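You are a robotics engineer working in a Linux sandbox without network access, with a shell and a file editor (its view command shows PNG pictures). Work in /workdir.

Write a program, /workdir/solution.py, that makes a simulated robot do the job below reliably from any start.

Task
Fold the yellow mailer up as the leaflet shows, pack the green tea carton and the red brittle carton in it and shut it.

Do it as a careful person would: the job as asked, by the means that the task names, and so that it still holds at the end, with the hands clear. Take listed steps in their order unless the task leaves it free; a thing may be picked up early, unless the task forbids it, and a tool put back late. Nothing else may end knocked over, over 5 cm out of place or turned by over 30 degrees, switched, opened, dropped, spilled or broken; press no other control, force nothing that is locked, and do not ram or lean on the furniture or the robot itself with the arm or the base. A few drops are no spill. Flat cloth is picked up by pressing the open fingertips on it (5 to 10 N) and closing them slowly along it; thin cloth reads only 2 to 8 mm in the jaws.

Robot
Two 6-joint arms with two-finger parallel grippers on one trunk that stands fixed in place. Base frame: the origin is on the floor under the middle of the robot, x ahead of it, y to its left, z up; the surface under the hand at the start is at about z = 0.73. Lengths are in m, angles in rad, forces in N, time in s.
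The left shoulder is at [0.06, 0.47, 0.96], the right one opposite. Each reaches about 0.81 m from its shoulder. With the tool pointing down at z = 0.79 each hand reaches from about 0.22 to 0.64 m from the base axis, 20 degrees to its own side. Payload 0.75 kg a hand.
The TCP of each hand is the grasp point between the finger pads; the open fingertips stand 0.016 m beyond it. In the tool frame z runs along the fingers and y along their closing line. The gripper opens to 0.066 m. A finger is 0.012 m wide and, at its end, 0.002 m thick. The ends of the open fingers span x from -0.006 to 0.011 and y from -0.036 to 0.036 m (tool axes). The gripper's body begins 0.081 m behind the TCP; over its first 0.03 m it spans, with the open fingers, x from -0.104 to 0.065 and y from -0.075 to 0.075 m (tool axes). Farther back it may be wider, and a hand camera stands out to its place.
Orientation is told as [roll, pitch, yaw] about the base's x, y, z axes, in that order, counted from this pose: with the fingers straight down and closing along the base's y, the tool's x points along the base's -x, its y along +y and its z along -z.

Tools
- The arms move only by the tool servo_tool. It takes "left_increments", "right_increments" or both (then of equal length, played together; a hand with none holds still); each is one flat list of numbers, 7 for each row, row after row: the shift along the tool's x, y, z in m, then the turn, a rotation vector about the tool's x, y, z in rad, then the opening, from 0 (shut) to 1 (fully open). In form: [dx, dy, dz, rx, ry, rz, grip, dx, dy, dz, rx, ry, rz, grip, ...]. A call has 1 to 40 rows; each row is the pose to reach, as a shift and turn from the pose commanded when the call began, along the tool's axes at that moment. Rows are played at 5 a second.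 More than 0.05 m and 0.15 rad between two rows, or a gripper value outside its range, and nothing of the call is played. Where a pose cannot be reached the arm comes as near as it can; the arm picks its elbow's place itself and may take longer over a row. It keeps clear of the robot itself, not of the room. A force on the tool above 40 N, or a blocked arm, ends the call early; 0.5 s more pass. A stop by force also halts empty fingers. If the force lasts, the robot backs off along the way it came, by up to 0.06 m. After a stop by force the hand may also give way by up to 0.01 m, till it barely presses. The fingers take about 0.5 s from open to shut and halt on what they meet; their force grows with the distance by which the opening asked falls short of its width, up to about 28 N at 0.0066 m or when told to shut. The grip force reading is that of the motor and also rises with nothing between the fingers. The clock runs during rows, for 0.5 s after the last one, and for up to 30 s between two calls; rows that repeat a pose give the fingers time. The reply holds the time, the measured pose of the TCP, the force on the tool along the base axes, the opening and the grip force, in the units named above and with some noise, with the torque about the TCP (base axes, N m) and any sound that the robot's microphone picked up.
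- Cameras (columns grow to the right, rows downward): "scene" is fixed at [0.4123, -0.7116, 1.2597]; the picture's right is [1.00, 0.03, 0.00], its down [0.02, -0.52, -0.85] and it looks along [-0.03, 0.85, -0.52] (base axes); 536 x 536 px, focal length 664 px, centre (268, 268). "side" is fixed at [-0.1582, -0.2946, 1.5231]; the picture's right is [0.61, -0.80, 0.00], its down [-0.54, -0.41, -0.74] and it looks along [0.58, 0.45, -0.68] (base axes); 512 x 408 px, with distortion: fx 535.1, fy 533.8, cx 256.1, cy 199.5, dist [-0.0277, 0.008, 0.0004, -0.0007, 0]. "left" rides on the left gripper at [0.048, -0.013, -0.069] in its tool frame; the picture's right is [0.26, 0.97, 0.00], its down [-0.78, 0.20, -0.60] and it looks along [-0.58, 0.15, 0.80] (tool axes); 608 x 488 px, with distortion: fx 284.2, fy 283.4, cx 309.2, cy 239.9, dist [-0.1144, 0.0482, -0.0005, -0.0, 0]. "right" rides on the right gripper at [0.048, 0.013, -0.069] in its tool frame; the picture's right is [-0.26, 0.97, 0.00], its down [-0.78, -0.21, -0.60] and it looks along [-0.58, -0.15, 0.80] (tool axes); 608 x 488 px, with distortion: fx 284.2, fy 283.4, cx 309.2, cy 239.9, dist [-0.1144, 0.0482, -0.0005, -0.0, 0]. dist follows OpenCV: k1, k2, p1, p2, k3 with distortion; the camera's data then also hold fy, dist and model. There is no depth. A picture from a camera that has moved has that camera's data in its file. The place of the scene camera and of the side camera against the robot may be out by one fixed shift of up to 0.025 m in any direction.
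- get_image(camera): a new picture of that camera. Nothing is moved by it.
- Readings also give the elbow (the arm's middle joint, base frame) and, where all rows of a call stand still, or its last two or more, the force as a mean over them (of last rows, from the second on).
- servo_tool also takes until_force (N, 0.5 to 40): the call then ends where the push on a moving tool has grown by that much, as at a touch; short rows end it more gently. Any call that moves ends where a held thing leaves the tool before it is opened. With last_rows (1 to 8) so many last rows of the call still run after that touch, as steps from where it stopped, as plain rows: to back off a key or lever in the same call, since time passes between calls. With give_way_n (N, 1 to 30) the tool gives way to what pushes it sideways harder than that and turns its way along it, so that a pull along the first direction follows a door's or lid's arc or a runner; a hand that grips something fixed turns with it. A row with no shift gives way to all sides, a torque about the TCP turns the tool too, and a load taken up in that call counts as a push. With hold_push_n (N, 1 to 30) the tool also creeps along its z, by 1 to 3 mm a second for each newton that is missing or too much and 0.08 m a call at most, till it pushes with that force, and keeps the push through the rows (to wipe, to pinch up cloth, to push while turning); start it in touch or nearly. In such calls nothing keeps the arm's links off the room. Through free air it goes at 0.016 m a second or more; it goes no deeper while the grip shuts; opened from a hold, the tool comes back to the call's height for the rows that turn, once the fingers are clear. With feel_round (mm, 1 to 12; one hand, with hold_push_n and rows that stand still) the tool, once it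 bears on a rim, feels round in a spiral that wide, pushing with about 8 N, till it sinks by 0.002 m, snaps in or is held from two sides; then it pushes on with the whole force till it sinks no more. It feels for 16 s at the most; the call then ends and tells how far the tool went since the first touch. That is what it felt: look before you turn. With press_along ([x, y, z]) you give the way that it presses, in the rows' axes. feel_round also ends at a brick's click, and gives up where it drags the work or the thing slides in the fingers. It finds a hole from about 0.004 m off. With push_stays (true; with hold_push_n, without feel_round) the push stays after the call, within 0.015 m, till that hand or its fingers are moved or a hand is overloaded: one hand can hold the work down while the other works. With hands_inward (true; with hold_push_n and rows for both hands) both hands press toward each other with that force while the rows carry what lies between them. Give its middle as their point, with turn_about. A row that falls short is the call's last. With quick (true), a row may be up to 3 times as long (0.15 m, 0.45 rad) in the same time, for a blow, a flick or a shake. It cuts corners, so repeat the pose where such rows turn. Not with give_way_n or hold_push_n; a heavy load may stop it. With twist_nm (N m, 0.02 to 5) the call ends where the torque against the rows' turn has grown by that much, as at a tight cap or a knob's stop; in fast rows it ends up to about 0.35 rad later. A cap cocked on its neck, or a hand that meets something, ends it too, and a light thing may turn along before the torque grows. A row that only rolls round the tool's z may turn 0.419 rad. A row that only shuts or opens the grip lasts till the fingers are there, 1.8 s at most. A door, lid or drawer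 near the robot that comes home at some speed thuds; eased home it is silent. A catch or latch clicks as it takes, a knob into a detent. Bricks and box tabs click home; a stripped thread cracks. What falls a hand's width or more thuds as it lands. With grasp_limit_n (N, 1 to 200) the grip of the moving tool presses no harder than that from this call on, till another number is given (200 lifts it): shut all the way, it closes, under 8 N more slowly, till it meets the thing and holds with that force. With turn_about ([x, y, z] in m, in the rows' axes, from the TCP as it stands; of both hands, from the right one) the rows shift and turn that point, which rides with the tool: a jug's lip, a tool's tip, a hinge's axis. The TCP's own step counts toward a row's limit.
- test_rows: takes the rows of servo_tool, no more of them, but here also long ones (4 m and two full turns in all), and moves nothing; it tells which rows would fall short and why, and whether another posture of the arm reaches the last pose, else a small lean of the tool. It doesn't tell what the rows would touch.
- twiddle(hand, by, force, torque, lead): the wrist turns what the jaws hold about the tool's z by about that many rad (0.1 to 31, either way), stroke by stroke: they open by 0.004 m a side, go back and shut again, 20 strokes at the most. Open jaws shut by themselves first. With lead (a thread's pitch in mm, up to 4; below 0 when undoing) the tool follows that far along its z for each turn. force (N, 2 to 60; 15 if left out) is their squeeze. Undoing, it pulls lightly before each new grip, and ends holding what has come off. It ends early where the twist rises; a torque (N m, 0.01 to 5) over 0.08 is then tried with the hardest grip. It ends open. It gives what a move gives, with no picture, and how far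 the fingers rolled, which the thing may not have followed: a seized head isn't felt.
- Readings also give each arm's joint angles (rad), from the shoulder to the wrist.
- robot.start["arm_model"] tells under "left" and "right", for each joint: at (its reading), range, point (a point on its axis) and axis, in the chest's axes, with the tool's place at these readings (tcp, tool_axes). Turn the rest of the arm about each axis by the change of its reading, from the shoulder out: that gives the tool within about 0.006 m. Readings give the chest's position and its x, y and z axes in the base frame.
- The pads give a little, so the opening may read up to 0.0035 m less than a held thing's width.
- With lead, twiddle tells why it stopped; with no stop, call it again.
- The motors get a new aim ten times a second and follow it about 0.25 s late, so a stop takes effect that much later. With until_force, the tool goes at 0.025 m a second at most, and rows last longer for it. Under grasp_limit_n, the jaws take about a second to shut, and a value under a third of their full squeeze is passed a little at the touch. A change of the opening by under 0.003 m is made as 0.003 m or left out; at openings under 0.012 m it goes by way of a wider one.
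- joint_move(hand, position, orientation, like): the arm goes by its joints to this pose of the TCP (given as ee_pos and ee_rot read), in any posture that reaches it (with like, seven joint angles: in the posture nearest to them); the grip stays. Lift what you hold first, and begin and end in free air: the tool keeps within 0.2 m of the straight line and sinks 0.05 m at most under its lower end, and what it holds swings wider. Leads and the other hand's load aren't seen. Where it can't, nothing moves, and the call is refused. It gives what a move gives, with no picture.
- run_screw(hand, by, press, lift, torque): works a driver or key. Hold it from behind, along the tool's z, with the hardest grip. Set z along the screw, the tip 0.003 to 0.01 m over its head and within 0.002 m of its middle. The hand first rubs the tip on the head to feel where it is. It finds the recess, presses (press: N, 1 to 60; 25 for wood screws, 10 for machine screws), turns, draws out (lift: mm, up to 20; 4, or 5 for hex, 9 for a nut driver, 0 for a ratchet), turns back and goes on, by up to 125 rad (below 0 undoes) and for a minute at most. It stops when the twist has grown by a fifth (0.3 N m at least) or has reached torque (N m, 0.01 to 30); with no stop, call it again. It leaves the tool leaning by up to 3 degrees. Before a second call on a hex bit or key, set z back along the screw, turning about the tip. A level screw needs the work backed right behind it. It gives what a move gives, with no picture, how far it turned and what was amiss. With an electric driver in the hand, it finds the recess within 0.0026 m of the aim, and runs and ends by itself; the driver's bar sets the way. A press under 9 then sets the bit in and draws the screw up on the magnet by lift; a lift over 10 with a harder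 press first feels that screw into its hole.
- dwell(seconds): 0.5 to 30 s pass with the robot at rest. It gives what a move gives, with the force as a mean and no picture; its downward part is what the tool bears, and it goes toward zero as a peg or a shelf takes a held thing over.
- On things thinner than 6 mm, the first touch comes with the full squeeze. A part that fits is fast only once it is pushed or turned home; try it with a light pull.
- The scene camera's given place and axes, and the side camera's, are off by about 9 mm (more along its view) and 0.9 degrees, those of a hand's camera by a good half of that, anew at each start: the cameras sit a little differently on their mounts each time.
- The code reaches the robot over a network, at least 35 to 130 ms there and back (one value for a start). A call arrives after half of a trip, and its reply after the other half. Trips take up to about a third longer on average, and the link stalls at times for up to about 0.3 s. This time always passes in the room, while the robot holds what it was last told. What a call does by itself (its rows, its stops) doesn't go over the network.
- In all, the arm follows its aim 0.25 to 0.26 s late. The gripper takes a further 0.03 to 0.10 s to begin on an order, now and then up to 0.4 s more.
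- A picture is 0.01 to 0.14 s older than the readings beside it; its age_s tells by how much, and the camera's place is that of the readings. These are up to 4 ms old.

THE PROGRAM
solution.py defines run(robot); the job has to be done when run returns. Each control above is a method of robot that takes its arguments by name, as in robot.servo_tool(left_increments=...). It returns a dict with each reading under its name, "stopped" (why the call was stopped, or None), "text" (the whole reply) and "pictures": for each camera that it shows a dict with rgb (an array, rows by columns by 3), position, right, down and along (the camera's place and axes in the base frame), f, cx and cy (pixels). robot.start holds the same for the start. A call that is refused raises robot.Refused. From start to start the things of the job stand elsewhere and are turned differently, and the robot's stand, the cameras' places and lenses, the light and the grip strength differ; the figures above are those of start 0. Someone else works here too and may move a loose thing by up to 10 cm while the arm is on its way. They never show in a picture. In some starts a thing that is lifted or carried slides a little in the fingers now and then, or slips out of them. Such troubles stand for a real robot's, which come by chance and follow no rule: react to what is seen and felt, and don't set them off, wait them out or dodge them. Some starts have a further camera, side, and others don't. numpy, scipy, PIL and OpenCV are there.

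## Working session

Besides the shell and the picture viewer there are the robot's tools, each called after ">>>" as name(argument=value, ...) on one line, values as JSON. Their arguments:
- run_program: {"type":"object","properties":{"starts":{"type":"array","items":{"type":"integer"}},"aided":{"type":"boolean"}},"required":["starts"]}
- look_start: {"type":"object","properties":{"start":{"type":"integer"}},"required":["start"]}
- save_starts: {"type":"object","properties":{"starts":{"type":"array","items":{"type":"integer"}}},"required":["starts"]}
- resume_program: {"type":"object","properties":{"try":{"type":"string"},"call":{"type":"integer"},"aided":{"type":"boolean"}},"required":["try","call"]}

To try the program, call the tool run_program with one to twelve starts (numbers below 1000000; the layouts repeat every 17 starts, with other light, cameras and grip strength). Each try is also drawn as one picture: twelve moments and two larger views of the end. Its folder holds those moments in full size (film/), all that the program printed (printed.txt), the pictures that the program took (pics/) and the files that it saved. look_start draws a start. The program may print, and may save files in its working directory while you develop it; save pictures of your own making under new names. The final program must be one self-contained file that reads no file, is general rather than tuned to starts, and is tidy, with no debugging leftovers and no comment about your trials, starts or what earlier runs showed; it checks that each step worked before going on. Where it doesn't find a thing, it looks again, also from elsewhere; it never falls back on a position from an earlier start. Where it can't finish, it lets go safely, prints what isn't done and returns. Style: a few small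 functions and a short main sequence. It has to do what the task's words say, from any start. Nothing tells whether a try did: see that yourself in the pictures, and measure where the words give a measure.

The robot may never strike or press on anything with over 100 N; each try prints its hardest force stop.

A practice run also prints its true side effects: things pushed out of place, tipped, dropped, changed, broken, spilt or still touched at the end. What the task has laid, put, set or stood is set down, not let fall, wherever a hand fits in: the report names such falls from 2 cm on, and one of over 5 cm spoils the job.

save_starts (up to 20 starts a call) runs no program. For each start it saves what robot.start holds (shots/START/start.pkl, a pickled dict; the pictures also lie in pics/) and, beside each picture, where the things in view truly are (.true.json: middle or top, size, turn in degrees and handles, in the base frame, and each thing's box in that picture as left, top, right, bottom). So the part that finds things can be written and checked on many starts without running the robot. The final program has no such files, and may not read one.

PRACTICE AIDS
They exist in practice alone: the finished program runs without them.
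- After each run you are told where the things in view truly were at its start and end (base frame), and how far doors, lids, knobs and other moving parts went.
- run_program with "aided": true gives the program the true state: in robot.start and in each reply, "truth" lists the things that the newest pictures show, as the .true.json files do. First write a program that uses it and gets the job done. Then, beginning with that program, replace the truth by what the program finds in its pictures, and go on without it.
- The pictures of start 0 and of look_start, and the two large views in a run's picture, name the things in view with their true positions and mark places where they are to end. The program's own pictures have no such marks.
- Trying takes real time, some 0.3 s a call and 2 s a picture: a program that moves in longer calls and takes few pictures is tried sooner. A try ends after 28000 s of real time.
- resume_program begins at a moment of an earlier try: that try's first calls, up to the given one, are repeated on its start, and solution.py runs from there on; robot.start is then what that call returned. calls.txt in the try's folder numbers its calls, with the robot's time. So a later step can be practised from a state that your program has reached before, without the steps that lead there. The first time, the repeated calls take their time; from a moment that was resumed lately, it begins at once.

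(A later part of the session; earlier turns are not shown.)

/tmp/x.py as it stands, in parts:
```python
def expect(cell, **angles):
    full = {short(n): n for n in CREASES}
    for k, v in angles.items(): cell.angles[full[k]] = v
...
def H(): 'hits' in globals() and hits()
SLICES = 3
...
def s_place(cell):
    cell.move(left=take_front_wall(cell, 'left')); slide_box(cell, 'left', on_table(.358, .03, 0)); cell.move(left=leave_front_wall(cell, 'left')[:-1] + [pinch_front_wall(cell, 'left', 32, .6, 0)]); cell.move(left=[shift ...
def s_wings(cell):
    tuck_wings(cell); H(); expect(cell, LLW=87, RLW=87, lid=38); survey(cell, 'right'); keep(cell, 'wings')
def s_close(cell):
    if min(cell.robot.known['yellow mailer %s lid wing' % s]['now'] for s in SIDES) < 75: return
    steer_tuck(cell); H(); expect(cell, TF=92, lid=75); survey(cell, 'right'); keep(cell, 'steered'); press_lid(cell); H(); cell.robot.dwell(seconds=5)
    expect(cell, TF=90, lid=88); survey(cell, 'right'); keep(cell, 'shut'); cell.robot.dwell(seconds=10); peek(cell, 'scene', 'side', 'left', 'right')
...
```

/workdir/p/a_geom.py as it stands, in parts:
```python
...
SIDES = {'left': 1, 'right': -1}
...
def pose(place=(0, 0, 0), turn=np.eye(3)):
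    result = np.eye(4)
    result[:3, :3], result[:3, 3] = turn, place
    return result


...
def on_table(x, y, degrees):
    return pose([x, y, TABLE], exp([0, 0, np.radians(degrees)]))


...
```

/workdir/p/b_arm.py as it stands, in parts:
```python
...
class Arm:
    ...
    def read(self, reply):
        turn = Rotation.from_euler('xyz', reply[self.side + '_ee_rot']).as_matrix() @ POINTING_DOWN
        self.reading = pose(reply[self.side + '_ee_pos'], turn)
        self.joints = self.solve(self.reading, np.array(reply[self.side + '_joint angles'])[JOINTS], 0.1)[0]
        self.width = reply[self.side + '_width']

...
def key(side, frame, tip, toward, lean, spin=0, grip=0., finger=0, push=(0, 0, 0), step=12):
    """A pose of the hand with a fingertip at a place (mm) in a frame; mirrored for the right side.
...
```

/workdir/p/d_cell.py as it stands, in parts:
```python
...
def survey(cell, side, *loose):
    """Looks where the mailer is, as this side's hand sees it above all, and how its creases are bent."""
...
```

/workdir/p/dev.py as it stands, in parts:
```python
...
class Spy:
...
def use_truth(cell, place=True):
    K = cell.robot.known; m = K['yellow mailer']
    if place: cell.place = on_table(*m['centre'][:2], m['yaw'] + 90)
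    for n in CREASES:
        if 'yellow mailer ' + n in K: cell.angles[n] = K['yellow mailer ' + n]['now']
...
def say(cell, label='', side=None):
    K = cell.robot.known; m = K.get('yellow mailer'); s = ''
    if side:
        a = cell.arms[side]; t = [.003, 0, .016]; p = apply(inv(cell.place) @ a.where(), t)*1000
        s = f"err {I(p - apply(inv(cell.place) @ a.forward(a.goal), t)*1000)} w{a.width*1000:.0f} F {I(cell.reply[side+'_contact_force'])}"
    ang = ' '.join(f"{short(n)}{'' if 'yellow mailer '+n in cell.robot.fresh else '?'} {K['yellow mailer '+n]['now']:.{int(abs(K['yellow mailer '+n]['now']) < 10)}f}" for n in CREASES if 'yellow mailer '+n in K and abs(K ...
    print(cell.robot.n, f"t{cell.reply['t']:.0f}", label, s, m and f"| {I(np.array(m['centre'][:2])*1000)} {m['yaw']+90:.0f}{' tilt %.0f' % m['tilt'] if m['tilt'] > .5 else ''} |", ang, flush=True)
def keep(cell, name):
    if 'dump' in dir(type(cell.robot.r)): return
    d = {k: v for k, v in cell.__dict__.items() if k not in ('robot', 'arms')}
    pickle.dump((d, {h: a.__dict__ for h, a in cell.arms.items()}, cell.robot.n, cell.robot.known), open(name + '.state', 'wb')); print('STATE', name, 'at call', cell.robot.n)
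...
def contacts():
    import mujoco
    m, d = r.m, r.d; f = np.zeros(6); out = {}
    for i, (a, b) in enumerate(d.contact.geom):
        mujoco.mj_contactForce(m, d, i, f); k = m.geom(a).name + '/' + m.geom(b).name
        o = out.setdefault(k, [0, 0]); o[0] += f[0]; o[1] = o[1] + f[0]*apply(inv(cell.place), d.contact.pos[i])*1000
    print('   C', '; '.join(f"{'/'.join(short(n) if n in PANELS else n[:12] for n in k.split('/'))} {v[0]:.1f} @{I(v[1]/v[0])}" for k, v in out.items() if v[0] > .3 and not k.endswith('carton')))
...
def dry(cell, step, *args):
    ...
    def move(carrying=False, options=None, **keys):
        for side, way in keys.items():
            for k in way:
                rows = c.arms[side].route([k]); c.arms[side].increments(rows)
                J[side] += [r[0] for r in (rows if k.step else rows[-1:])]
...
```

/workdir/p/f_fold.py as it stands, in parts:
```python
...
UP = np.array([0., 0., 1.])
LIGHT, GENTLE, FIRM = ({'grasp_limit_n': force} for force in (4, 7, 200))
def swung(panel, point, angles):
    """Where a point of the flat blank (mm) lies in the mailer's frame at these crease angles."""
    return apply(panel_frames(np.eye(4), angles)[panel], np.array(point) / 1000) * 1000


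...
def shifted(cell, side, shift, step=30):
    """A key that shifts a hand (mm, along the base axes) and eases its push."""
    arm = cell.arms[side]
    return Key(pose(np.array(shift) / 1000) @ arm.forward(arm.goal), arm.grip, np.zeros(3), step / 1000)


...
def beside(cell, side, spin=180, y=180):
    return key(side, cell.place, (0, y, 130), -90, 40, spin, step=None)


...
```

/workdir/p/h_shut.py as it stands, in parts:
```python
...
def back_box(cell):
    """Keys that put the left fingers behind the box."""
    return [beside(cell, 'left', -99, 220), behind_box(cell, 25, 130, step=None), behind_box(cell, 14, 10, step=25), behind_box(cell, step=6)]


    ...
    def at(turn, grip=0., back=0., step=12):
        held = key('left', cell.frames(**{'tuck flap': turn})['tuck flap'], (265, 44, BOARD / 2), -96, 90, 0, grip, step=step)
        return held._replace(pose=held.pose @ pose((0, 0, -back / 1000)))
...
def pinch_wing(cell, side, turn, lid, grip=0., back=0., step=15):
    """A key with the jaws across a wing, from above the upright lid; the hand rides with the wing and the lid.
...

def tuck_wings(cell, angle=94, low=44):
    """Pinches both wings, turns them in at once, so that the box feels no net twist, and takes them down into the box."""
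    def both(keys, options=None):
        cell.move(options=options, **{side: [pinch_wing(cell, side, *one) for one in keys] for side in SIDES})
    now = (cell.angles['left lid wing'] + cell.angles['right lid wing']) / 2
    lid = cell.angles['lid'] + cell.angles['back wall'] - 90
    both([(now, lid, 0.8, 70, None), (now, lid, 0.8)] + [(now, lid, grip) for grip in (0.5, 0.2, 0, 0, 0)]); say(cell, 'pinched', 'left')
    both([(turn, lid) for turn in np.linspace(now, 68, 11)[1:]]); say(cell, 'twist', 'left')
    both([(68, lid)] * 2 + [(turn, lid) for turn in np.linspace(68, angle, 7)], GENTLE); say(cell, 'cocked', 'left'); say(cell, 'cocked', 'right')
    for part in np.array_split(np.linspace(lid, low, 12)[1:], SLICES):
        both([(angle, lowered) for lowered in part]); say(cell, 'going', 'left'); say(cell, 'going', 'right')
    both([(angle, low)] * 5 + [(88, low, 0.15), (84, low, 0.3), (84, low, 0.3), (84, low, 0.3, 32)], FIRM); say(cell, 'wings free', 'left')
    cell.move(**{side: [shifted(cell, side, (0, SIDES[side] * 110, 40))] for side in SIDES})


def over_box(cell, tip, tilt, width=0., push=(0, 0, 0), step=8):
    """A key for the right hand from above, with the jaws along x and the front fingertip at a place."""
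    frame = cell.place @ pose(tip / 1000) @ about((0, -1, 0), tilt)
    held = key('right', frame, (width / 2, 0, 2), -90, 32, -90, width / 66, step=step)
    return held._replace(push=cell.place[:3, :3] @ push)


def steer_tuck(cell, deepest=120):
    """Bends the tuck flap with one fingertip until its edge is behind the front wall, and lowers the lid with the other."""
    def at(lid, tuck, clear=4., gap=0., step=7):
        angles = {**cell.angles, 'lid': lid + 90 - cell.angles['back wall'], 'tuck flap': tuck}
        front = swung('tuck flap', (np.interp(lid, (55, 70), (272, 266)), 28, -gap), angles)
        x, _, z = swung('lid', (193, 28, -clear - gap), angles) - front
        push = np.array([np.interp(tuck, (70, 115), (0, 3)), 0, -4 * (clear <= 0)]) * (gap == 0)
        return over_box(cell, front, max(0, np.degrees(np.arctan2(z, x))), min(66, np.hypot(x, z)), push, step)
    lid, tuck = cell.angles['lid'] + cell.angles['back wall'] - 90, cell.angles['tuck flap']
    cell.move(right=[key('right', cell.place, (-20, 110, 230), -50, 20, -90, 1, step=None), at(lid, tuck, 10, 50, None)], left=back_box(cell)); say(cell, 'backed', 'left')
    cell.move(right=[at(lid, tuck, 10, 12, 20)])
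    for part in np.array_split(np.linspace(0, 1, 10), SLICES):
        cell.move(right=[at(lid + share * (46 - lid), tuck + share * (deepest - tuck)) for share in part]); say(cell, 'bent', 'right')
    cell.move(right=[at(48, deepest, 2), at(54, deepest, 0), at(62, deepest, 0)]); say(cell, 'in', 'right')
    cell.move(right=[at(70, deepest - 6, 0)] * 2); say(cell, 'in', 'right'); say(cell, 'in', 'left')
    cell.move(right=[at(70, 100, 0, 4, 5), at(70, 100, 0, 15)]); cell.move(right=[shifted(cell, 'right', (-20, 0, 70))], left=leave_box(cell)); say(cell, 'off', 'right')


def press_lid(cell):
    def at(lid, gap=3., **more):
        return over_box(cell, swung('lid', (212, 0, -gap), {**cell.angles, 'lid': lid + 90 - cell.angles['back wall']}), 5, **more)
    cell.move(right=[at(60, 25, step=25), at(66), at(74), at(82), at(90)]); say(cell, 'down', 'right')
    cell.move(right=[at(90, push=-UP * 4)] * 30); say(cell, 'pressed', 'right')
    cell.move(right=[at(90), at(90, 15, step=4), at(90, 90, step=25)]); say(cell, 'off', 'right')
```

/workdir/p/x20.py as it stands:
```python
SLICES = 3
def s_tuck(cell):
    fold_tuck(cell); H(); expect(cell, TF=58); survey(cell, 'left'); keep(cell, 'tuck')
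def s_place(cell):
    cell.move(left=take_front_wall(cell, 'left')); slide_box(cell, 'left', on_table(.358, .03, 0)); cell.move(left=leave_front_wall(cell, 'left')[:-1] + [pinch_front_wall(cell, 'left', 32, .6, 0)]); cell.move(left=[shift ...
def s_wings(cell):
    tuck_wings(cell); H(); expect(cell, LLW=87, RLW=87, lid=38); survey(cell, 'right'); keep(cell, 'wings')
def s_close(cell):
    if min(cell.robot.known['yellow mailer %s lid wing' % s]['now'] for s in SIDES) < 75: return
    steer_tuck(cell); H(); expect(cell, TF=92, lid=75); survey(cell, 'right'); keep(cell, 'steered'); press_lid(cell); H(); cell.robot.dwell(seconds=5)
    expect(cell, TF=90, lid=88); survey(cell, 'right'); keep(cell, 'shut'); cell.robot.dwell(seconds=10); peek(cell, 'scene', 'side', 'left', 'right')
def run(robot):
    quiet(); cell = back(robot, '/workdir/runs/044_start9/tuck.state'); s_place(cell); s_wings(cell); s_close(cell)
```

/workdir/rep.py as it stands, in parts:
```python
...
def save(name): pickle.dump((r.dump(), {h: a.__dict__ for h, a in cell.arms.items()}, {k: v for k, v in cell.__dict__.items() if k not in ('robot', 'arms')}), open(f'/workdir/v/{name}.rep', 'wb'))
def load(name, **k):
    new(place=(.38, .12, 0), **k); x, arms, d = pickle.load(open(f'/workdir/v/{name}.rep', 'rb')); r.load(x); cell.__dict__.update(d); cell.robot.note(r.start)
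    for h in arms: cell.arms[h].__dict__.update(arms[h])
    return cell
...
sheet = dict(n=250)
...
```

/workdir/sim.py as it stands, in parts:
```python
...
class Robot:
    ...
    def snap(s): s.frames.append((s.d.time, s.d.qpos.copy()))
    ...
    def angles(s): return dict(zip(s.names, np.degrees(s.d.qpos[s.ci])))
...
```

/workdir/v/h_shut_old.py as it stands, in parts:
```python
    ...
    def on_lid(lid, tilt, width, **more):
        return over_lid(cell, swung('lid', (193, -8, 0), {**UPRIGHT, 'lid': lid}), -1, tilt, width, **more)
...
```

```bash
cd /workdir; python3 - <<'E'
s=open('p/h_shut.py').read()
old=s[s.index("    both([(angle, low)] * 5 + [(88"):s.index("def over_box")]
new='''    cell.angles.update({'lid': low + 90 - cell.angles['back wall'], 'left lid wing': 87, 'right lid wing': 87})


def leave_wing(cell, side):
    lid = cell.angles['lid'] + cell.angles['back wall'] - 90
    way = [pinch_wing(cell, side, turn, lid, *more) for turn, *more in ((88, 0.15), (84, 0.3), (84, 0.3), (84, 0.3, 32))]
    return way + [way[-1]._replace(pose=pose((0, SIDES[side] * 0.11, 0.04)) @ way[-1].pose, step=0.03)]


'''
s=s.replace(old,new)
old=s[s.index("    cell.move(right=[key('right', cell.place, (-20, 110, 230)"):s.index("    for part in np.array_split(np.linspace(0, 1, 10), SLICES)")]
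new='''    cell.move(options=FIRM, right=leave_wing(cell, 'right'), left=[shifted(cell, 'left', (0, 0, 0))]); say(cell, 'right free', 'left')
    cell.move(right=[key('right', cell.place, (-20, 110, 230), -50, 20, -90, 1, step=None), at(lid, tuck, 10, 50, None), at(lid, tuck, 6, 12, 20), at(lid, tuck, -4, 4)]); say(cell, 'lid held', 'right')
    cell.move(options=FIRM, left=leave_wing(cell, 'left')); say(cell, 'left free', 'left'); H()
    cell.move(left=back_box(cell)[:2]); survey(cell, 'right'); keep(cell, 'wings')
    cell.move(left=back_box(cell)[2:]); say(cell, 'backed', 'left')
'''
s=s.replace(old,new)
open('p/h_shut.py','w').write(s)
s=open('p/x20.py').read()
s=s.replace("tuck_wings(cell); H(); expect(cell, LLW=87, RLW=87, lid=38); survey(cell, 'right'); keep(cell, 'wings')","tuck_wings(cell); H(); keep(cell, 'lowered')")
s=s.replace("if min(cell.robot.known['yellow mailer %s lid wing' % s]['now'] for s in SIDES) < 75: return","if min(cell.robot.known['yellow mailer %s lid wing' % s]['now'] for s in SIDES) < 0: return")
open('p/x20.py','w').write(s)
E
cat p/x13.py p/x20.py > /tmp/x.py; time python3 rep.py /tmp/x.py "load('tuck'); use_truth(cell); s_place(cell); s_wings(cell); save('wings'); r.film(3); s_close(cell); sheet.update(k=12)"
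```

```text
8   SEE 166 0.73 355,27,0 moved -3,-3,0 vs -1,0,0 TF 66(63)
   HITS l.rail/TF ~3mm FW/l.p f 24
9 t17 pinched err 0,5,-3 w1 F -2,5,6 | 354,29 0 | FW 86 BW 86 TF 61 LFE 89 LBE 89 LOW 89 LWT 90 LIW 90 RFE 89 RBE 89 ROW 89 RWT 90 RIW 90
10 t20 twist err 1,2,0 w2 F -8,14,4 | 365,26 2 tilt 3 | LLW 67 RLW 69
11 t22 cocked err 2,5,-1 w8 F -6,13,2 | 368,24 2 tilt 3 | LLW 85 RLW 90
11 t22 cocked err 1,-6,-4 w8 F -8,-16,2 | 368,24 2 tilt 3 | 
12 t24 going err 3,4,0 w8 F 2,4,10 | 370,24 2 tilt 4 | lid 15
12 t24 going err 3,-6,-3 w8 F 2,-4,7 | 370,24 2 tilt 4 | 
13 t25 going err 3,4,0 w8 F 2,3,11 | 370,23 1 tilt 3 | BW 91 lid 28
13 t25 going err 3,-6,-3 w8 F 2,-3,7 | 370,23 1 tilt 3 | 
14 t26 going err 3,2,2 w9 F -1,12,14 | 369,24 1 tilt 4 | lid 39 LLW 87
14 t26 going err 3,-6,-3 w8 F -1,-15,10 | 369,24 1 tilt 4 | 
   HITS RLW/r.p f 39 RLW/r.f 34 LLW/l.p f 42 LLW/l.f 36 TF/l.f 0
15 t29 right free err -41,-74,31 w9 F -3,-35,4 | 310,-67 -9 tilt 11 | RLW 86
16 t35 lid held err 86,-35,32 w68 F 1,-26,18 | 400,12 35 tilt 44 | TF 57 RFE 92 RLW 88
17 t38 left free err -15,-39,14 w26 F -12,-29,-4 | 333,114 21 tilt 5 | TF 55 RFE 89 RLW 85
   HITS LLW/l.p f 50 RLW/r.p f 61 LLW/l.f 46 RWT/r.f 5 RLW/r.f 7 r.rail/TF 6 TF/r.f 7 ROW/r.f 72 ROW/r.p f 0
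23   SEE 152 0.68 357,176,32 moved 2,149,32 vs 0,0,0 FW 92(86) BW 79 lid 64 LWT 89(85) LIW 88(95) RWT 89(86) RIW 90(94)
24 t49 backed err 1,0,1 w-2 F 4,2,8 | 354,175 32 | BW 79 lid 64 TF 62 LWT 85 LIW 95 RWT 86 RIW 94
   HITS TF/r.f 1 LLW/l.f 49 LLW/l.p f 91 RLW/r.p f 104 ROW/r.f 94 l.rail/TF ~7mm l.block/TF 56 TF/l.f 50 FW/l.f 12 LWT/l.f 28 l.block/lid ~0mm BW/l.f 1 l.cam/table ~11mmTraceback (most recent call last):
  File "/workdir/rep.py", line 31, in <module>
    try: exec(sys.argv[2])
         ~~~~^^^^^^^^^^^^^
  File "<string>", line 1, in <module>
  File "/tmp/x.py", line 62, in s_close
    steer_tuck(cell); H(); expect(cell, TF=92, lid=75); survey(cell, 'right'); keep(cell, 'steered'); press_lid(cell); H(); cell.robot.dwell(seconds=5)
    ~~~~~~~~~~^^^^^^
  File "/workdir/p/h_shut.py", line 98, in steer_tuck
    cell.move(right=[at(lid + share * (46 - lid), tuck + share * (deepest - tuck)) for share in part]); say(cell, 'bent', 'right')
    ~~~~~~~~~^^^^^^^^^^^^^^^^^^^^^^^^^^^^^^^^^^^^^^^^^^^^^^^^^^^^^^^^^^^^^^^^^^^^^^^^^^^^^^^^^^^^^^^^^
  File "/workdir/p/d_cell.py", line 26, in move
    routes = {side: self.arms[side].route(way) for side, way in keys.items()}
                    ~~~~~~~~~~~~~~~~~~~~~^^^^^
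  File "/workdir/p/b_arm.py", line 96, in route
    raise Trouble(f'the {self.side} hand cannot reach {key.pose[:3, 3].round(3)}')
Trouble: the right hand cannot reach [0.333 0.188 0.879]

real	0m24.339s
user	0m26.880s
sys	0m0.304s
```

```bash
cd /workdir; cat > /tmp/c.py <<'E'
load('wings'); r.snap()
K = leave_wing(cell, 'right')
cell.move(options=FIRM, right=K[:3], left=[shifted(cell, 'left', (0, 0, 0))]); say(cell, 'open', 'left'); r.snap(); contacts()
cell.move(right=K[3:4]); say(cell, 'back', 'right'); r.snap(); contacts()
sheet.update(k=3, views=[(-90, 3), (180, 10), (-90, 88)], n=330)
E
python3 rep.py /tmp/x.py "$(cat /tmp/c.py)"; sed -n 150,200p sim.py
```

```text
1 t27 open err 4,4,0 w2 F 1,7,10 | 347,19 -11 tilt 3 | FW 86 BW 91 lid 40 TF 60 LFE 89 LBE 89 LOW 89 LWT 90 LIW 90 LLW 88 RFE 89 RBE 89 ROW 89 RWT 91 RIW 89 RLW 87
   C table/base 3.0 @-45,94,0; green tea ca/base 1.1 @-20,-19,8; RFE/ROW 0.3 @-33,-97,18; BW/LWT 1.0 @62,70,68; BW/RWT 1.0 @27,-103,76; BW/RIW 0.4 @27,-102,76; LLW/left p finge 32.2 @-17,84,84; LLW/left p finge 31.8 @-16,81,88; RLW/RIW 2.1 @-44,-87,74; RLW/right finger 0.7 @-67,-79,100; RLW/right p fing 1.5 @-12,-91,86; RBE/ROW 0.3 @-20,-100,14; RBE/RIW 2.0 @26,-104,73; RWT/right finger 1.6 @-14,-94,76
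2 t29 back err 0,0,0 w20 F 4,11,-10 | 338,7 -13 tilt 4 | 
   C table/base 3.5 @-51,83,0; green tea ca/base 1.1 @-28,-24,10; LFE/LOW 0.3 @-3,71,11; LFE/LIW 0.5 @-50,82,64; RFE/ROW 0.4 @-43,-108,23; RFE/RIW 0.6 @-89,-91,75; BW/LWT 0.7 @55,59,69; BW/RWT 0.6 @16,-114,80; LLW/LIW 1.9 @-15,72,68; LLW/left p finge 27.6 @-23,74,86; LLW/left p finge 28.4 @-23,72,89; RLW/RIW 2.2 @-52,-96,78; LBE/LOW 0.4 @10,68,7; LBE/LIW 2.4 @55,59,67; RBE/RIW 2.5 @16,-114,78
   HITS LLW/l.p f 31 RLW/r.p f 5 LLW/l.f 1 RWT/r.f 5 RLW/r.f 3 r.rail/TF ~8mm
        H, W = p['rgb'].shape[:2]; k = 2 if camera in s.kin else 1
        if camera not in _R:
            uv = (np.mgrid[:H//k, :W//k][::-1].reshape(2, -1).T+.5)*k-.5
            xy = cv2.undistortPoints(uv[:, None], np.array([[p['f'], 0, p['cx']], [0, p.get('fy', p['f']), p['cy']], [0, 0, 1.]]), np.array(p.get('dist', [0.]*5), float))[:, 0]
            _R[camera] = np.c_[xy, np.ones(len(xy))]
        rays = _R[camera] @ C[:3, :3].T; o = C[:3, 3]; m, d = s.m, s.d
        Z = np.where(rays[:, 2] < -1e-3, (.73-o[2])/np.minimum(rays[:, 2], -1e-3), 99); im = np.where((Z < 99)[:, None], [[95., 62, 44]], [[120., 120, 120]]); rn = rays/np.linalg.norm(rays, axis=1)[:, None]
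        for g in range(1, m.ngeom):
            if m.geom(g).name in (camera+' cam', 'slots') or m.geom(g).name.split()[-1] in ('fore', 'upper') and camera in s.kin and m.geom(g).name.startswith(camera): continue
            V = hull(m, g)[0] @ d.geom_xmat[g].reshape(3, 3).T + d.geom_xpos[g]; c = V.mean(0)-o; rad = np.linalg.norm(V-V.mean(0), axis=1).max(); dist = np.linalg.norm(c)
            ix = np.arange(len(rays)) if dist <= rad else np.flatnonzero(rn @ c > np.sqrt(dist**2-rad**2))
            if not len(ix): continue
            E = np.unique(ConvexHull(V).equations.round(6), axis=0); den = rays[ix] @ E[:, :3].T; t = -(E[:, :3] @ o + E[:, 3])/(den+1e-15)
            tin = np.where(den < 0, t, -9); face = tin.argmax(1); tin = tin.max(1); hit = (tin < np.where(den > 0, t, 99).min(1)) & (tin > 0) & (tin < Z[ix])
            col = m.geom_rgba[g, :3]*200 if m.geom_rgba[g, 0] > .6 or m.geom_rgba[g, 0] < .2 else np.full(3, 45.)
            Z[ix[hit]] = tin[hit]; im[ix[hit]] = col*(0.62+0.33*(E[face[hit], :3] @ [-.35, -.45, .8]))[:, None]
        p.update(rgb=cv2.resize(np.uint8(im).reshape(H//k, W//k, 3), (W, H)), position=C[:3, 3], right=C[:3, 0], down=C[:3, 1], along=C[:3, 2]); s.last = p['rgb']
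        return dict(s.reply(), pictures={camera: p})
    def dump(s):
        return pickle.dumps((s.d.qpos.copy(), s.d.qvel.copy(), s.d.time, s.d.eq_active.copy(), s.rest, s.m.actuator_forcerange.copy(), s.cmd, s.aim, s.f, s.g, s.gf))
    def load(s, x):
        s.d.qpos[:], s.d.qvel[:], s.d.time, s.d.eq_active[:], s.rest, s.m.actuator_forcerange[:], s.cmd, s.aim, s.f, s.g, s.gf = pickle.loads(x); mujoco.mj_forward(s.m, s.d); s.start = dict(s.start, **s.reply())
    def render(s, qpos, az, el, n=300, span=0.26, centre=(0, 0, 0.09)):
        m = s.m; d = mujoco.MjData(m); d.qpos[:] = qpos; mujoco.mj_kinematics(m, d); az, el = np.radians([az, el])
        u = np.array([np.cos(az)*np.cos(el), np.sin(az)*np.cos(el), np.sin(el)]); r = np.array([-np.sin(az), np.cos(az), 0]); up = np.cross(u, r)
        c = d.body('base').xpos*[1, 1, 0] + [0, 0, .73] + centre; Z = np.full((n, n), -9.); im = np.full((n, n, 3), (60, 75, 105), 'u1'); ID = np.zeros((n, n), int); k = 0
        Y, X = np.mgrid[:n, :n]
        for g in range(2, m.ngeom):
            if m.geom(g).name in ('leaflet', 'tray', 'mugs', 'slots'): continue
            V, F = hull(m, g); P = (V @ d.geom_xmat[g].reshape(3, 3).T + d.geom_xpos[g] - c) @ np.c_[r, -up, u]*(n/2/span) + [n/2, n/2, 0]
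            for f in F:
                p = P[f]; nn = np.cross(p[1]-p[0], p[2]-p[0]); nn /= np.linalg.norm(nn)+1e-12
                if nn[2] > -1e-3: continue
                x0, y0 = np.clip(p[:, :2].min(0), 0, n).astype(int); x1, y1 = np.clip(p[:, :2].max(0)+2, 0, n).astype(int)
                if x1 <= x0 or y1 <= y0: continue
                mk = np.zeros((y1-y0, x1-x0), 'u1'); cv2.fillConvexPoly(mk, ((p[:, :2]-[x0, y0])*16).astype('i4'), 1, shift=4); sl = np.s_[y0:y1, x0:x1]
                z = np.clip(p[0, 2] - (nn[0]*(X[sl]-p[0, 0]) + nn[1]*(Y[sl]-p[0, 1]))/nn[2], p[:, 2].min(), p[:, 2].max())/1000; w = (mk > 0) & (z > Z[sl])
                Z[sl][w] = z[w]; ID[sl][w] = g; im[sl][w] = 255*m.geom_rgba[g, 2::-1]*(0.55+0.45*abs(nn @ [.35, .55, .76]))
        im[(ID != np.roll(ID, 1, 0)) | (ID != np.roll(ID, 1, 1))] //= 2
        return im
    def sheet(s, out='v/s.png', views=None, cols=6, n=300, k=12, **kw):
        fr = s.frames if len(s.frames) <= k else [s.frames[i] for i in np.linspace(0, len(s.frames)-1, k).astype(int)]; views = views or s.views; ims = []; lab = []
        for a in range(0, len(fr), cols):
            for v in views:
                row = fr[a:a+cols]; ims += [s.render(q, *v, n=n, **kw) for t, q in row] + [np.zeros((n, n, 3), 'u1')]*(cols-len(row)); lab += [f'{t:.1f}' for t, q in row] + ['']*(cols-len(row))
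        cv2.imwrite('/workdir/'+out, mont(ims, cols, 1, lab))
_H = {}; _R = {}
from scipy.spatial import ConvexHull
def hull(m, g):
    from scipy.spatial import ConvexHull
    if g not in _H:
```

```bash
cd /workdir; python3 - <<'E'
s=open('p/h_shut.py').read()
old=s[s.index("def tuck_wings"):s.index("def over_box")]
new='''def tuck_wings(cell, angle=94, high=10, low=44):
    """Pinches both wings, turns them in at once, so that the box feels no net twist, and takes them down into the box."""
    def both(keys, options=None):
        cell.move(options=options, **{side: [pinch_wing(cell, side, *one) for one in keys] for side in SIDES})
    now = (cell.angles['left lid wing'] + cell.angles['right lid wing']) / 2
    lid = cell.angles['lid'] + cell.angles['back wall'] - 90
    cell.move(**{side: [beside(cell, side, -140, 220)] for side in SIDES})
    both([(now, lid, 0.8, 55, None), (now, lid, 0.8)] + [(now, lid, grip) for grip in (0.5, 0.2, 0, 0, 0)]); say(cell, 'pinched', 'left')
    both([(now, raised) for raised in np.linspace(lid, high, 6)[1:]]); say(cell, 'raised', 'left')
    both([(turn, high) for turn in np.linspace(now, 68, 11)[1:]]); say(cell, 'twist', 'left')
    both([(68, high)] * 2 + [(turn, high) for turn in np.linspace(68, angle, 7)], GENTLE); say(cell, 'cocked', 'left'); say(cell, 'cocked', 'right')
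    for part in np.array_split(np.linspace(high, low, 10)[1:], SLICES):
        both([(angle, lowered) for lowered in part]); say(cell, 'going', 'left'); say(cell, 'going', 'right')
    both([(angle, low)] * 5 + [(88, low, 0.15), (84, low, 0.3), (84, low, 0.3), (84, low, 0.3, 36)], FIRM); say(cell, 'wings free', 'left')
    cell.move(**{side: [shifted(cell, side, (0, SIDES[side] * 110, 40))] for side in SIDES})


'''
s=s.replace(old,new)
old=s[s.index("    cell.move(options=FIRM, right=leave_wing"):s.index("    for part in np.array_split(np.linspace(0, 1, 10), SLICES)")]
new='''    cell.move(right=[key('right', cell.place, (-20, 110, 230), -50, 20, -90, 1, step=None), at(lid, tuck, 10, 50, None)], left=back_box(cell)); say(cell, 'backed', 'left')
    cell.move(right=[at(lid, tuck, 10, 12, 20)])
'''
s=s.replace(old,new)
old=s[s.index("def press_lid"):]
new='''def on_lid(cell, lid, gap=3., **more):
    return over_box(cell, swung('lid', (212, 0, -gap), {**cell.angles, 'lid': lid + 90 - cell.angles['back wall']}), 5, **more)


def crease_lid(cell, angle=82):
    """Pushes the lid down for a while, so that it will not spring up far again."""
    now = cell.angles['lid'] + cell.angles['back wall'] - 90
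    behind = on_lid(cell, now, 25, step=25)
    way = [behind._replace(pose=pose((0, -0.03, 0.06)) @ behind.pose, step=None), behind]
    way += [on_lid(cell, lid, step=16) for lid in np.linspace(now, angle, 8)] + [on_lid(cell, angle)] * 15
    cell.move(right=way); say(cell, 'lid down', 'right')
    cell.move(right=[on_lid(cell, lid, step=20) for lid in np.linspace(angle, 35, 4)] + [on_lid(cell, 35, 40, step=25)]); say(cell, 'lid up', 'right')


def press_lid(cell):
    cell.move(right=[on_lid(cell, 60, 25, step=25)] + [on_lid(cell, lid) for lid in (66, 74, 82, 90)]); say(cell, 'down', 'right')
    cell.move(right=[on_lid(cell, 90, push=-UP * 4)] * 30); say(cell, 'pressed', 'right')
    cell.move(right=[on_lid(cell, 90), on_lid(cell, 90, 15, step=4), on_lid(cell, 90, 90, step=25)]); say(cell, 'off', 'right')
'''
s=s.replace(old,new)
open('p/h_shut.py','w').write(s)
s=open('p/x20.py').read()
s=s.replace("tuck_wings(cell); H(); keep(cell, 'lowered')","crease_lid(cell); H(); cell.move(right=[shifted(cell, 'right', (0, -130, 0))]); survey(cell, 'left', 'lid'); keep(cell, 'bent'); tuck_wings(cell); H(); expect(cell, LLW=87, RLW=87, lid=42); survey(cell, 'right'); keep(cell, 'wings')")
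s=s.replace("for s in SIDES) < 0: return","for s in SIDES) < 75: return")
open('p/x20.py','w').write(s)
E
cat p/x13.py p/x20.py > /tmp/x.py; time python3 rep.py /tmp/x.py "load('tuck'); use_truth(cell); s_place(cell); s_wings(cell); save('wings'); r.film(3); s_close(cell); sheet.update(k=12)"
```

```text
8   SEE 166 0.73 355,27,0 moved -3,-3,0 vs -1,0,0 TF 66(63)
   HITS l.rail/TF ~3mm FW/l.p f 24
9 t22 lid down err 2,2,4 w-2 F 1,0,9 | 373,46 10 | FW 88 BW 91 lid 78 TF 61 LFE 90 LBE 90 LOW 89 LWT 92 LIW 88 LLW -17 RFE 90 RBE 90 ROW 89 RWT 92 RIW 88 RLW -17
10 t25 lid up err 0,0,0 w-2 F -14,-15,0 | 373,46 9 | lid 44 LLW -3.9 RLW -3.8
   HITS TF/r.f 5 lid/r.f 5
15   SEE 157 0.68 370,47,9 moved 16,19,9 vs -1,0,0 lid 44 TF 62
17 t35 pinched err 6,6,-2 w1 F -3,8,7 | 373,42 10 tilt 2 | BW 87 LLW -0.7 RLW 1.0
   HITS r.f/mugs ~1mm r.p f/mugs ~2mm LLW/l.p f 44 LLW/l.f 33 RLW/r.f 35 RLW/r.p f 40Traceback (most recent call last):
  File "/workdir/rep.py", line 31, in <module>
    try: exec(sys.argv[2])
         ~~~~^^^^^^^^^^^^^
  File "<string>", line 1, in <module>
  File "/tmp/x.py", line 59, in s_wings
    crease_lid(cell); H(); cell.move(right=[shifted(cell, 'right', (0, -130, 0))]); survey(cell, 'left', 'lid'); keep(cell, 'bent'); tuck_wings(cell); H(); expect(cell, LLW=87, RLW=87, lid=42); survey(cell, 'right'); keep(cell, 'wings')
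                                                                                                                                     ~~~~~~~~~~^^^^^^
  File "/workdir/p/h_shut.py", line 64, in tuck_wings
    both([(now, raised) for raised in np.linspace(lid, high, 6)[1:]]); say(cell, 'raised', 'left')
    ~~~~^^^^^^^^^^^^^^^^^^^^^^^^^^^^^^^^^^^^^^^^^^^^^^^^^^^^^^^^^^^^^
  File "/workdir/p/h_shut.py", line 59, in both
    cell.move(options=options, **{side: [pinch_wing(cell, side, *one) for one in keys] for side in SIDES})
    ~~~~~~~~~^^^^^^^^^^^^^^^^^^^^^^^^^^^^^^^^^^^^^^^^^^^^^^^^^^^^^^^^^^^^^^^^^^^^^^^^^^^^^^^^^^^^^^^^^^^^^
  File "/workdir/p/d_cell.py", line 26, in move
    routes = {side: self.arms[side].route(way) for side, way in keys.items()}
                    ~~~~~~~~~~~~~~~~~~~~~^^^^^
  File "/workdir/p/b_arm.py", line 96, in route
    raise Trouble(f'the {self.side} hand cannot reach {key.pose[:3, 3].round(3)}')
Trouble: the right hand cannot reach [ 0.402 -0.076  0.859]

real	0m13.677s
user	0m16.511s
sys	0m0.249s
```

```bash
cd /workdir; python3 - <<'E'
s=open('p/h_shut.py').read()
old=s[s.index("def crease_lid"):s.index("def press_lid")]
new='''def aloft(cell, side, x=0, spin=-90):
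    return key(side, cell.place, (x, 190, 190), -80, 25, spin, step=None)


def crease_lid(cell, angle=74):
    """Pushes the lid down for a while, so that it will not spring up far again."""
    now = cell.angles['lid'] + cell.angles['back wall'] - 90
    behind = on_lid(cell, now, 25, step=30)
    way = [aloft(cell, 'right', 40), behind._replace(pose=pose((0, -0.16, 0.03)) @ behind.pose, step=None), behind]
    way += [on_lid(cell, lid, step=16) for lid in np.linspace(now, angle, 8)] + [on_lid(cell, angle)] * 15
    cell.move(right=way); say(cell, 'lid down', 'right')
    cell.move(right=[on_lid(cell, lid, step=20) for lid in np.linspace(angle, 35, 4)] + [on_lid(cell, 35, 40, step=25)]); say(cell, 'lid up', 'right')


'''
s=s.replace(old,new)
s=s.replace("    cell.move(**{side: [beside(cell, side, -140, 220)] for side in SIDES})\n","    cell.move(**{side: [aloft(cell, side)] for side in SIDES})\n")
open('p/h_shut.py','w').write(s)
E
cat > /tmp/c.py <<'E'
load('tuck'); use_truth(cell); s_place(cell); save('placed')
cell.angles['lid'] = 46
for x in (.35, .365, .38):
    for y in (.01, .03, .05):
        out = []
        for yaw in (-4, 0, 4):
            cell.place = on_table(x, y, yaw); out.append(dry(cell, tuck_wings))
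        print(x, y, out)
E
python3 rep.py /tmp/x.py "$(cat /tmp/c.py)"
```

```text
8   SEE 166 0.73 355,27,0 moved -3,-3,0 vs -1,0,0 TF 66(63)
   HITS l.rail/TF ~3mm FW/l.p f 24
0.35 0.01 ['l8j5 17N r16j5 16N', 'l11j5 17N r14j5 16N', 'l14j5 17N r11j5 17N']
0.35 0.03 ['l6j5 18N r19j5 16N', 'l8j5 17N r16j5 16N', 'l11j5 16N r14j5 16N']
0.35 0.05 ['Xl', 'Xl', 'l8j5 17N r16j5 17N']
0.365 0.01 ['Xl', 'l11j5 17N r14j5 16N', 'l14j5 17N r11j5 17N']
0.365 0.03 ['l6j5 18N r19j5 16N', 'l8j5 17N r17j5 16N', 'l11j5 16N r14j5 17N']
0.365 0.05 ['Xl', 'l6j5 59N r19j5 17N', 'l8j5 18N r16j5 17N']
0.38 0.01 ['Xl', 'l11j5 17N r14j5 16N', 'l14j5 16N r11j5 20N']
0.38 0.03 ['Xl', 'l9j5 17N r17j5 16N', 'l11j5 16N r14j5 18N']
0.38 0.05 ['Xl', 'l6j5 18N r19j5 17N', 'l8j5 18N r17j5 17N']
```

```bash
cd /workdir; cat > /tmp/c.py <<'E'
load('placed'); cell.angles['lid'] = 46; cell.place = on_table(.36, .03, 0); print(dry(cell, tuck_wings)); J = np.array(dry.J['left']); print((J[::5]*57.3).round()); print((cell.arms['left'].limits*57.3).round())
E
python3 rep.py /tmp/x.py "$(cat /tmp/c.py)"
```

```text
l8j5 17N r16j5 16N
[[  30.    1.  117.   26.   48.  -65.]
 [  51.   14.  132. -137.   18.   83.]
 [  51.   14.  132. -137.   18.   83.]
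 [  46.   12.  127.  -69.    6.   16.]
 [  44.   12.  124.   -5.    6.  -48.]
 [  37.   16.  111.   25.   30.  -68.]
 [  48.   13.  119.  -21.   17.   15.]
 [  57.   17.  115.  -48.   30.   73.]
 [  59.   18.  114.  -52.   30.   93.]
 [  62.   19.  119.  -80.   29.  123.]
 [  71.   29.  124. -109.   51.  156.]
 [  73.   35.  124. -113.   61.  162.]
 [  74.   35.  124. -109.   61.  158.]
 [  77.   24.  140. -108.   63.  163.]]
[[-174. -103.    3. -174. -104. -174.]
 [ 174.   69.  177.  174.  125.  174.]]
```

```bash
cd /workdir; python3 - <<'E'
s=open('p/h_shut.py').read()
s=s.replace("def tuck_wings(cell, angle=94, high=10, low=44):","def tuck_wings(cell, angle=94, high=10, low=47):")
s=s.replace("""    both([(now, raised) for raised in np.linspace(lid, high, 6)[1:]]); say(cell, 'raised', 'left')
    both([(turn, high) for turn in np.linspace(now, 68, 11)[1:]]); say(cell, 'twist', 'left')
""","""    both([(now, raised) for raised in np.linspace(lid, high, 6)[1:]] * int(lid > high) + [(turn, high) for turn in np.linspace(now, 68, 11)[1:]]); say(cell, 'twist', 'left')
""")
s=s.replace("both([(angle, low)] * 5 + [(88","both([(angle, low)] * 12 + [(88")
open('p/h_shut.py','w').write(s)
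s=open('p/x20.py').read()
s=s.replace("crease_lid(cell); H(); cell.move(right=[shifted(cell, 'right', (0, -130, 0))]); survey(cell, 'left', 'lid'); keep(cell, 'bent'); ","")
s=s.replace("expect(cell, LLW=87, RLW=87, lid=42); survey(cell, 'right')","expect(cell, LLW=87, RLW=87, lid=38); survey(cell, 'right')")
s=s.replace("on_table(.358, .03, 0)","on_table(.36, .025, 0)")
open('p/x20.py','w').write(s)
E
cat p/x13.py p/x20.py > /tmp/x.py; time python3 rep.py /tmp/x.py "load('tuck'); use_truth(cell); s_place(cell); s_wings(cell); save('wings'); r.film(3); s_close(cell); sheet.update(k=12)"; ./mkp p/x13.py p/x20.py
```

```text
8   SEE 161 0.69 357,22,0 moved -3,-3,0 vs -1,0,0 BW 85 TF 65(62)
   HITS l.rail/TF ~3mm FW/l.p f 24
10 t18 pinched err 0,4,-3 w1 F -2,4,5 | 358,23 -1 | FW 85 BW 86 TF 61 LFE 89 LBE 89 LOW 89 LWT 90 LIW 90 RFE 89 RBE 89 ROW 89 RWT 90 RIW 90 RLW -2.8
11 t21 twist err 1,2,0 w2 F -5,14,6 | 376,21 0 tilt 4 | BW 91 lid 6.3 LLW 68 RLW 68
12 t23 cocked err 2,5,-1 w8 F -6,14,5 | 379,21 0 tilt 4 | LLW 87 RLW 88
12 t23 cocked err 2,-6,-3 w8 F -6,-15,4 | 379,21 0 tilt 4 | 
13 t25 going err 4,5,0 w8 F 2,4,10 | 381,21 0 tilt 6 | lid 18
13 t25 going err 4,-6,-2 w8 F 2,-4,8 | 381,21 0 tilt 6 | 
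14 t26 going err 4,5,1 w8 F 3,3,10 | 380,21 -0 tilt 7 | lid 30
14 t26 going err 4,-6,-2 w8 F 2,-3,8 | 380,21 -0 tilt 7 | 
15 t27 going err 4,6,1 w8 F 0,13,13 | 377,21 -0 tilt 7 | lid 41
15 t27 going err 4,-6,-1 w8 F -1,-14,11 | 377,21 -0 tilt 7 | 
16 t31 wings free err 0,0,0 w20 F 4,-9,-11 | 366,22 -1 | lid 36
   HITS LLW/l.p f 35 LLW/l.f 27 RLW/r.p f 34 RLW/r.f 39 r.fore/shelf ~11mm RWT/r.f 1
21   SEE 101 0.68 362,22,-2 moved 5,0,-2 vs -2,0,0 FW 82(85) BW 92 lid 34 RWT 94(90)
23 t44 backed err 0,0,0 w-2 F 18,-9,-10 | 357,22 -5 | lid 32 RLW 86
25 t47 bent err 0,2,4 w65 F 0,0,9 | 359,21 -5 | TF 85
26 t48 bent err 0,3,6 w56 F 9,14,0 | 361,21 -5 | lid 36 TF 99
27 t49 bent err 0,4,9 w46 F 6,13,1 | 364,22 -2 | lid 39 TF 112
28 t51 in err -4,3,1 w41 F -1,2,13 | 366,21 -2 | lid 63 TF 108
29 t52 in err -4,2,1 w43 F -2,2,12 | 366,21 -2 | lid 70 TF 100
29 t52 in err 2,0,1 w-2 F 16,-8,-8 | 366,21 -2 | 
31 t56 off err 0,0,0 w66 F 1,0,-8 | 361,21 -3 | FW 81 TF 97
   HITS TF/r.f 6 BW/l.f 4 lid/r.f 6 l.cam/LOW ~11mm r.cam/TF ~11mm TF/r.p f 0 lid/r.p f 6 FW/r.f 0
35   SEE 153 0.71 361,21,-3 moved -1,0,-1 vs 0,0,0 lid 71 TF 93(97)
36 t59 down err 6,4,10 w-2 F 2,0,12 | 357,22 -4 | lid 81 TF 95
37 t66 pressed err -3,0,-4 w-2 F 0,0,8 | 352,23 -6 | lid 90 TF 89
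38 t68 off err -2,1,0 w-2 F 1,0,-7 | 349,23 -7 | 
   HITS lid/r.f 6
43   SEE 150 0.63 341,25,-9 moved -21,4,-6 vs -1,1,0 ROW 81(89)
48 t68 peek  | 326,28 -15 | 
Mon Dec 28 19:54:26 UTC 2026
real	0m35.870s
user	0m41.088s
sys	0m0.471s
```

>>> resume_program(try="044_start9", call=264, aided=true)

```text
start 9: the program ran to its end; ended at 613 s after 48 calls; force stops 0; side effects: none; picture: runs/047_start9/film.png
truly, at the start (base frame, m): yellow mailer middle [0.336, 0.109, 0.731], turned -79.0 degrees; green tea carton middle [0.443, 0.508, 0.739], turned 117.0 degrees; yellow mailer inside top [0.34, 0.11, 0.733], turned -79.0 degrees; red brittle carton middle [0.402, -0.184, 0.738], turned 43.0 degrees; yellow mailer right front ear middle [0.272, -0.02, 0.731], turned to -0.0 degrees (shut 90.0, open 0.0); yellow mailer right outer wall middle [0.361, -0.014, 0.731], turned to -0.0 degrees (shut 90.0, open 0.0); yellow mailer front wall middle [0.249, 0.093, 0.731], turned to 0.0 degrees (shut 90.0, open 0.0); yellow mailer right wall top middle [0.367, -0.049, 0.731], turned to 0.0 degrees (shut 90.0, open 0.0); yellow mailer right inner wall middle [0.374, -0.084, 0.731], turned to 0.0 degrees (shut 90.0, open 0.0); yellow mailer right back ear middle [0.444, 0.013, 0.731], turned to 0.0 degrees (shut 90.0, open 0.0); yellow mailer back wall middle [0.424, 0.127, 0.731], turned to -0.0 degrees (shut 90.0, open 0.0); yellow mailer left front ear middle [0.228, 0.206, 0.731], turned to -0.0 degrees (shut 90.0, open 0.0); yellow mailer left inner wall middle [0.299, 0.303, 0.731], turned to 0.0 degrees (shut 90.0, open 0.0); yellow mailer left outer wall middle [0.312, 0.233, 0.731], turned to -0.0 degrees (shut 90.0, open 0.0); yellow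 mailer left wall top middle [0.305, 0.268, 0.731], turned to 0.0 degrees (shut 90.0, open 0.0); yellow mailer right lid wing middle [0.53, 0.039, 0.731], turned to 0.0 degrees (shut 90.0, open 0.0)
truly, at the end (base frame, m): yellow mailer middle [0.365, 0.028, 0.731], turned -91.0 degrees; yellow mailer left wall top middle [0.367, 0.118, 0.797], turned to 80.4 degrees (shut 90.0, open 0.0); yellow mailer lid middle [0.365, 0.028, 0.797], turned to 88.6 degrees (shut 90.0, open 0.0); yellow mailer left outer wall middle [0.367, 0.121, 0.764], turned to 89.7 degrees (shut 90.0, open 0.0); yellow mailer left inner wall middle [0.366, 0.114, 0.766], turned to 98.8 degrees (shut 90.0, open 0.0); yellow mailer tuck flap middle [0.311, 0.029, 0.768], turned to 91.0 degrees (shut 90.0, open 0.0); yellow mailer front wall middle [0.308, 0.029, 0.764], turned to 89.2 degrees (shut 90.0, open 0.0); yellow mailer right wall top middle [0.364, -0.062, 0.796], turned to 93.8 degrees (shut 90.0, open 0.0); yellow mailer right lid wing middle [0.364, -0.054, 0.773], turned to 89.0 degrees (shut 90.0, open 0.0); yellow mailer back wall middle [0.421, 0.027, 0.764], turned to 91.2 degrees (shut 90.0, open 0.0); yellow mailer right outer wall middle [0.364, -0.066, 0.764], turned to 89.6 degrees (shut 90.0, open 0.0); mailer leaflet middle [0.762, 0.114, 0.863], turned -92.0 degrees; banded cup middle [0.282, -0.324, 0.762], turned -174.0 degrees; banded mug middle [0.389, -0.324, 0.77], turned -174.0 degrees; brass spoon middle [0.49, -0.32, 0.744], turned -90.0 degrees; spoon rest middle [0.511, -0.321, 0.735], turned -90.0 degrees
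truly, parts that move: yellow mailer right front ear turns from 90 (shut) to 0 (open) degrees: -0 at the start, -0 to 89.5 on the way, 89.5 at the end; yellow mailer right outer wall turns from 90 (shut) to 0 (open) degrees: -0 at the start, -0 to 89.6 on the way, 89.6 at the end; yellow mailer front wall turns from 90 (shut) to 0 (open) degrees: 0 at the start, 0 to 89.7 on the way, 89.2 at the end; yellow mailer right wall top turns from 90 (shut) to 0 (open) degrees: 0 at the start, 0 to 93.9 on the way, 93.8 at the end; yellow mailer right inner wall turns from 90 (shut) to 0 (open) degrees: 0 at the start, 0 to 85.5 on the way, 85.5 at the end; yellow mailer right back ear turns from 90 (shut) to 0 (open) degrees: 0 at the start, 0 to 89.5 on the way, 89.5 at the end; yellow mailer back wall turns from 90 (shut) to 0 (open) degrees: -0 at the start, -0 to 91.2 on the way, 91.2 at the end; yellow mailer left front ear turns from 90 (shut) to 0 (open) degrees: -0 at the start, -0 to 89.5 on the way, 89.5 at the end
```

```bash
cd /workdir; cat runs/047_start9/log.txt
```

```text
272   SEE 149 0.68 367,28,1 moved 7,3,1 vs 4,-2,0 LWT 89(80) LIW 93(99) RFE 75(90) RBE 78(90) RWT 100(94) RIW 81(86)
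STATE placed at call 272
274 t543 pinched err -2,1,-4 w2 F -7,5,0 | 361,31 1 | FW? 90 BW? 90 TF 60 LFE 90 LBE 90 LOW 90 LWT 80 LIW 99 RFE? 90 RBE 90 ROW 90 RWT 94 RIW 86
275 t548 twist err 1,1,-1 w2 F -3,7,0 | 363,31 0 | lid 7.9 LLW 67 RLW 66
276 t550 cocked err 5,7,-1 w5 F -1,7,2 | 368,33 0 | LLW 88 RLW 86
276 t550 cocked err 2,-5,3 w5 F -3,-10,4 | 368,33 0 | 
277 t551 going err 7,7,-1 w5 F 3,3,4 | 369,33 0 | lid 20
277 t551 going err 4,-3,4 w5 F 1,-2,5 | 369,33 0 | 
278 t552 going err 8,7,0 w5 F 0,3,5 | 370,33 0 | lid 32
278 t552 going err 4,-3,4 w5 F 1,-1,4 | 370,33 0 | 
279 t554 going err 8,6,1 w5 F -2,8,6 | 370,32 0 | lid 43 RLW 88
279 t554 going err 5,-3,5 w6 F -2,-10,6 | 370,32 0 | 
TEXT 280 ['the left wrist leant on something, up to 6 N']
280 t558 wings free err 5,1,2 w20 F 2,-3,-6 | 366,32 -1 | RLW 86
285   SEE 124 0.70 369,30,-1 moved 3,2,-2 vs 3,-2,0 lid 31 LWT 88(80) LIW 93(99) RFE 76(90) RBE 78(90) RWT 101(94) RIW 81(86)
STATE wings at call 285
287 t571 backed err 0,1,-3 w0 F 9,-5,-6 | 366,32 -1 | lid 31
289 t574 bent err 3,0,6 w66 F 2,1,4 | 366,32 -1 | TF 80
290 t576 bent err 3,1,5 w56 F 6,9,0 | 367,32 -1 | lid 36 TF 99
291 t577 bent err 4,1,8 w43 F 5,9,0 | 367,31 -1 | TF 118
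292 t578 in err 0,0,5 w41 F -2,1,7 | 367,30 -1 | lid 59 TF 116 RLW 88
293 t580 in err 1,0,5 w41 F -1,1,6 | 367,30 -1 | lid 66 TF 112
293 t580 in err 0,0,-2 w0 F 7,-3,-4 | 367,30 -1 | 
295 t583 off err -1,-1,-1 w66 F 1,0,-5 | 366,29 -1 | TF 104
299   SEE 152 0.69 371,29,-1 moved 2,-1,0 vs 5,0,0 lid 67 TF 92(104) LWT 89(80) LIW 93(99) RFE 75(90) RBE 78(90) RWT 100(94) RIW 81(86)
STATE steered at call 299
300 t587 down err 0,2,5 w0 F 1,0,5 | 366,29 -1 | lid 85 TF 94
301 t594 pressed err -1,0,0 w0 F 3,3,5 | 366,28 -1 | lid 88 TF 92
302 t596 off err -1,-1,-1 w0 F 0,0,-4 | 365,28 -1 | 
307   SEE 172 0.72 368,28,-1 moved -3,-1,0 vs 3,0,0 TF 86(91) LWT 88(80) LIW 93(99) RFE 74(90) RBE 77(90) ROW 85(90) RWT 98(94) RIW 81(86)
STATE shut at call 307
312 t596 peek  | 365,28 -1 | 
```

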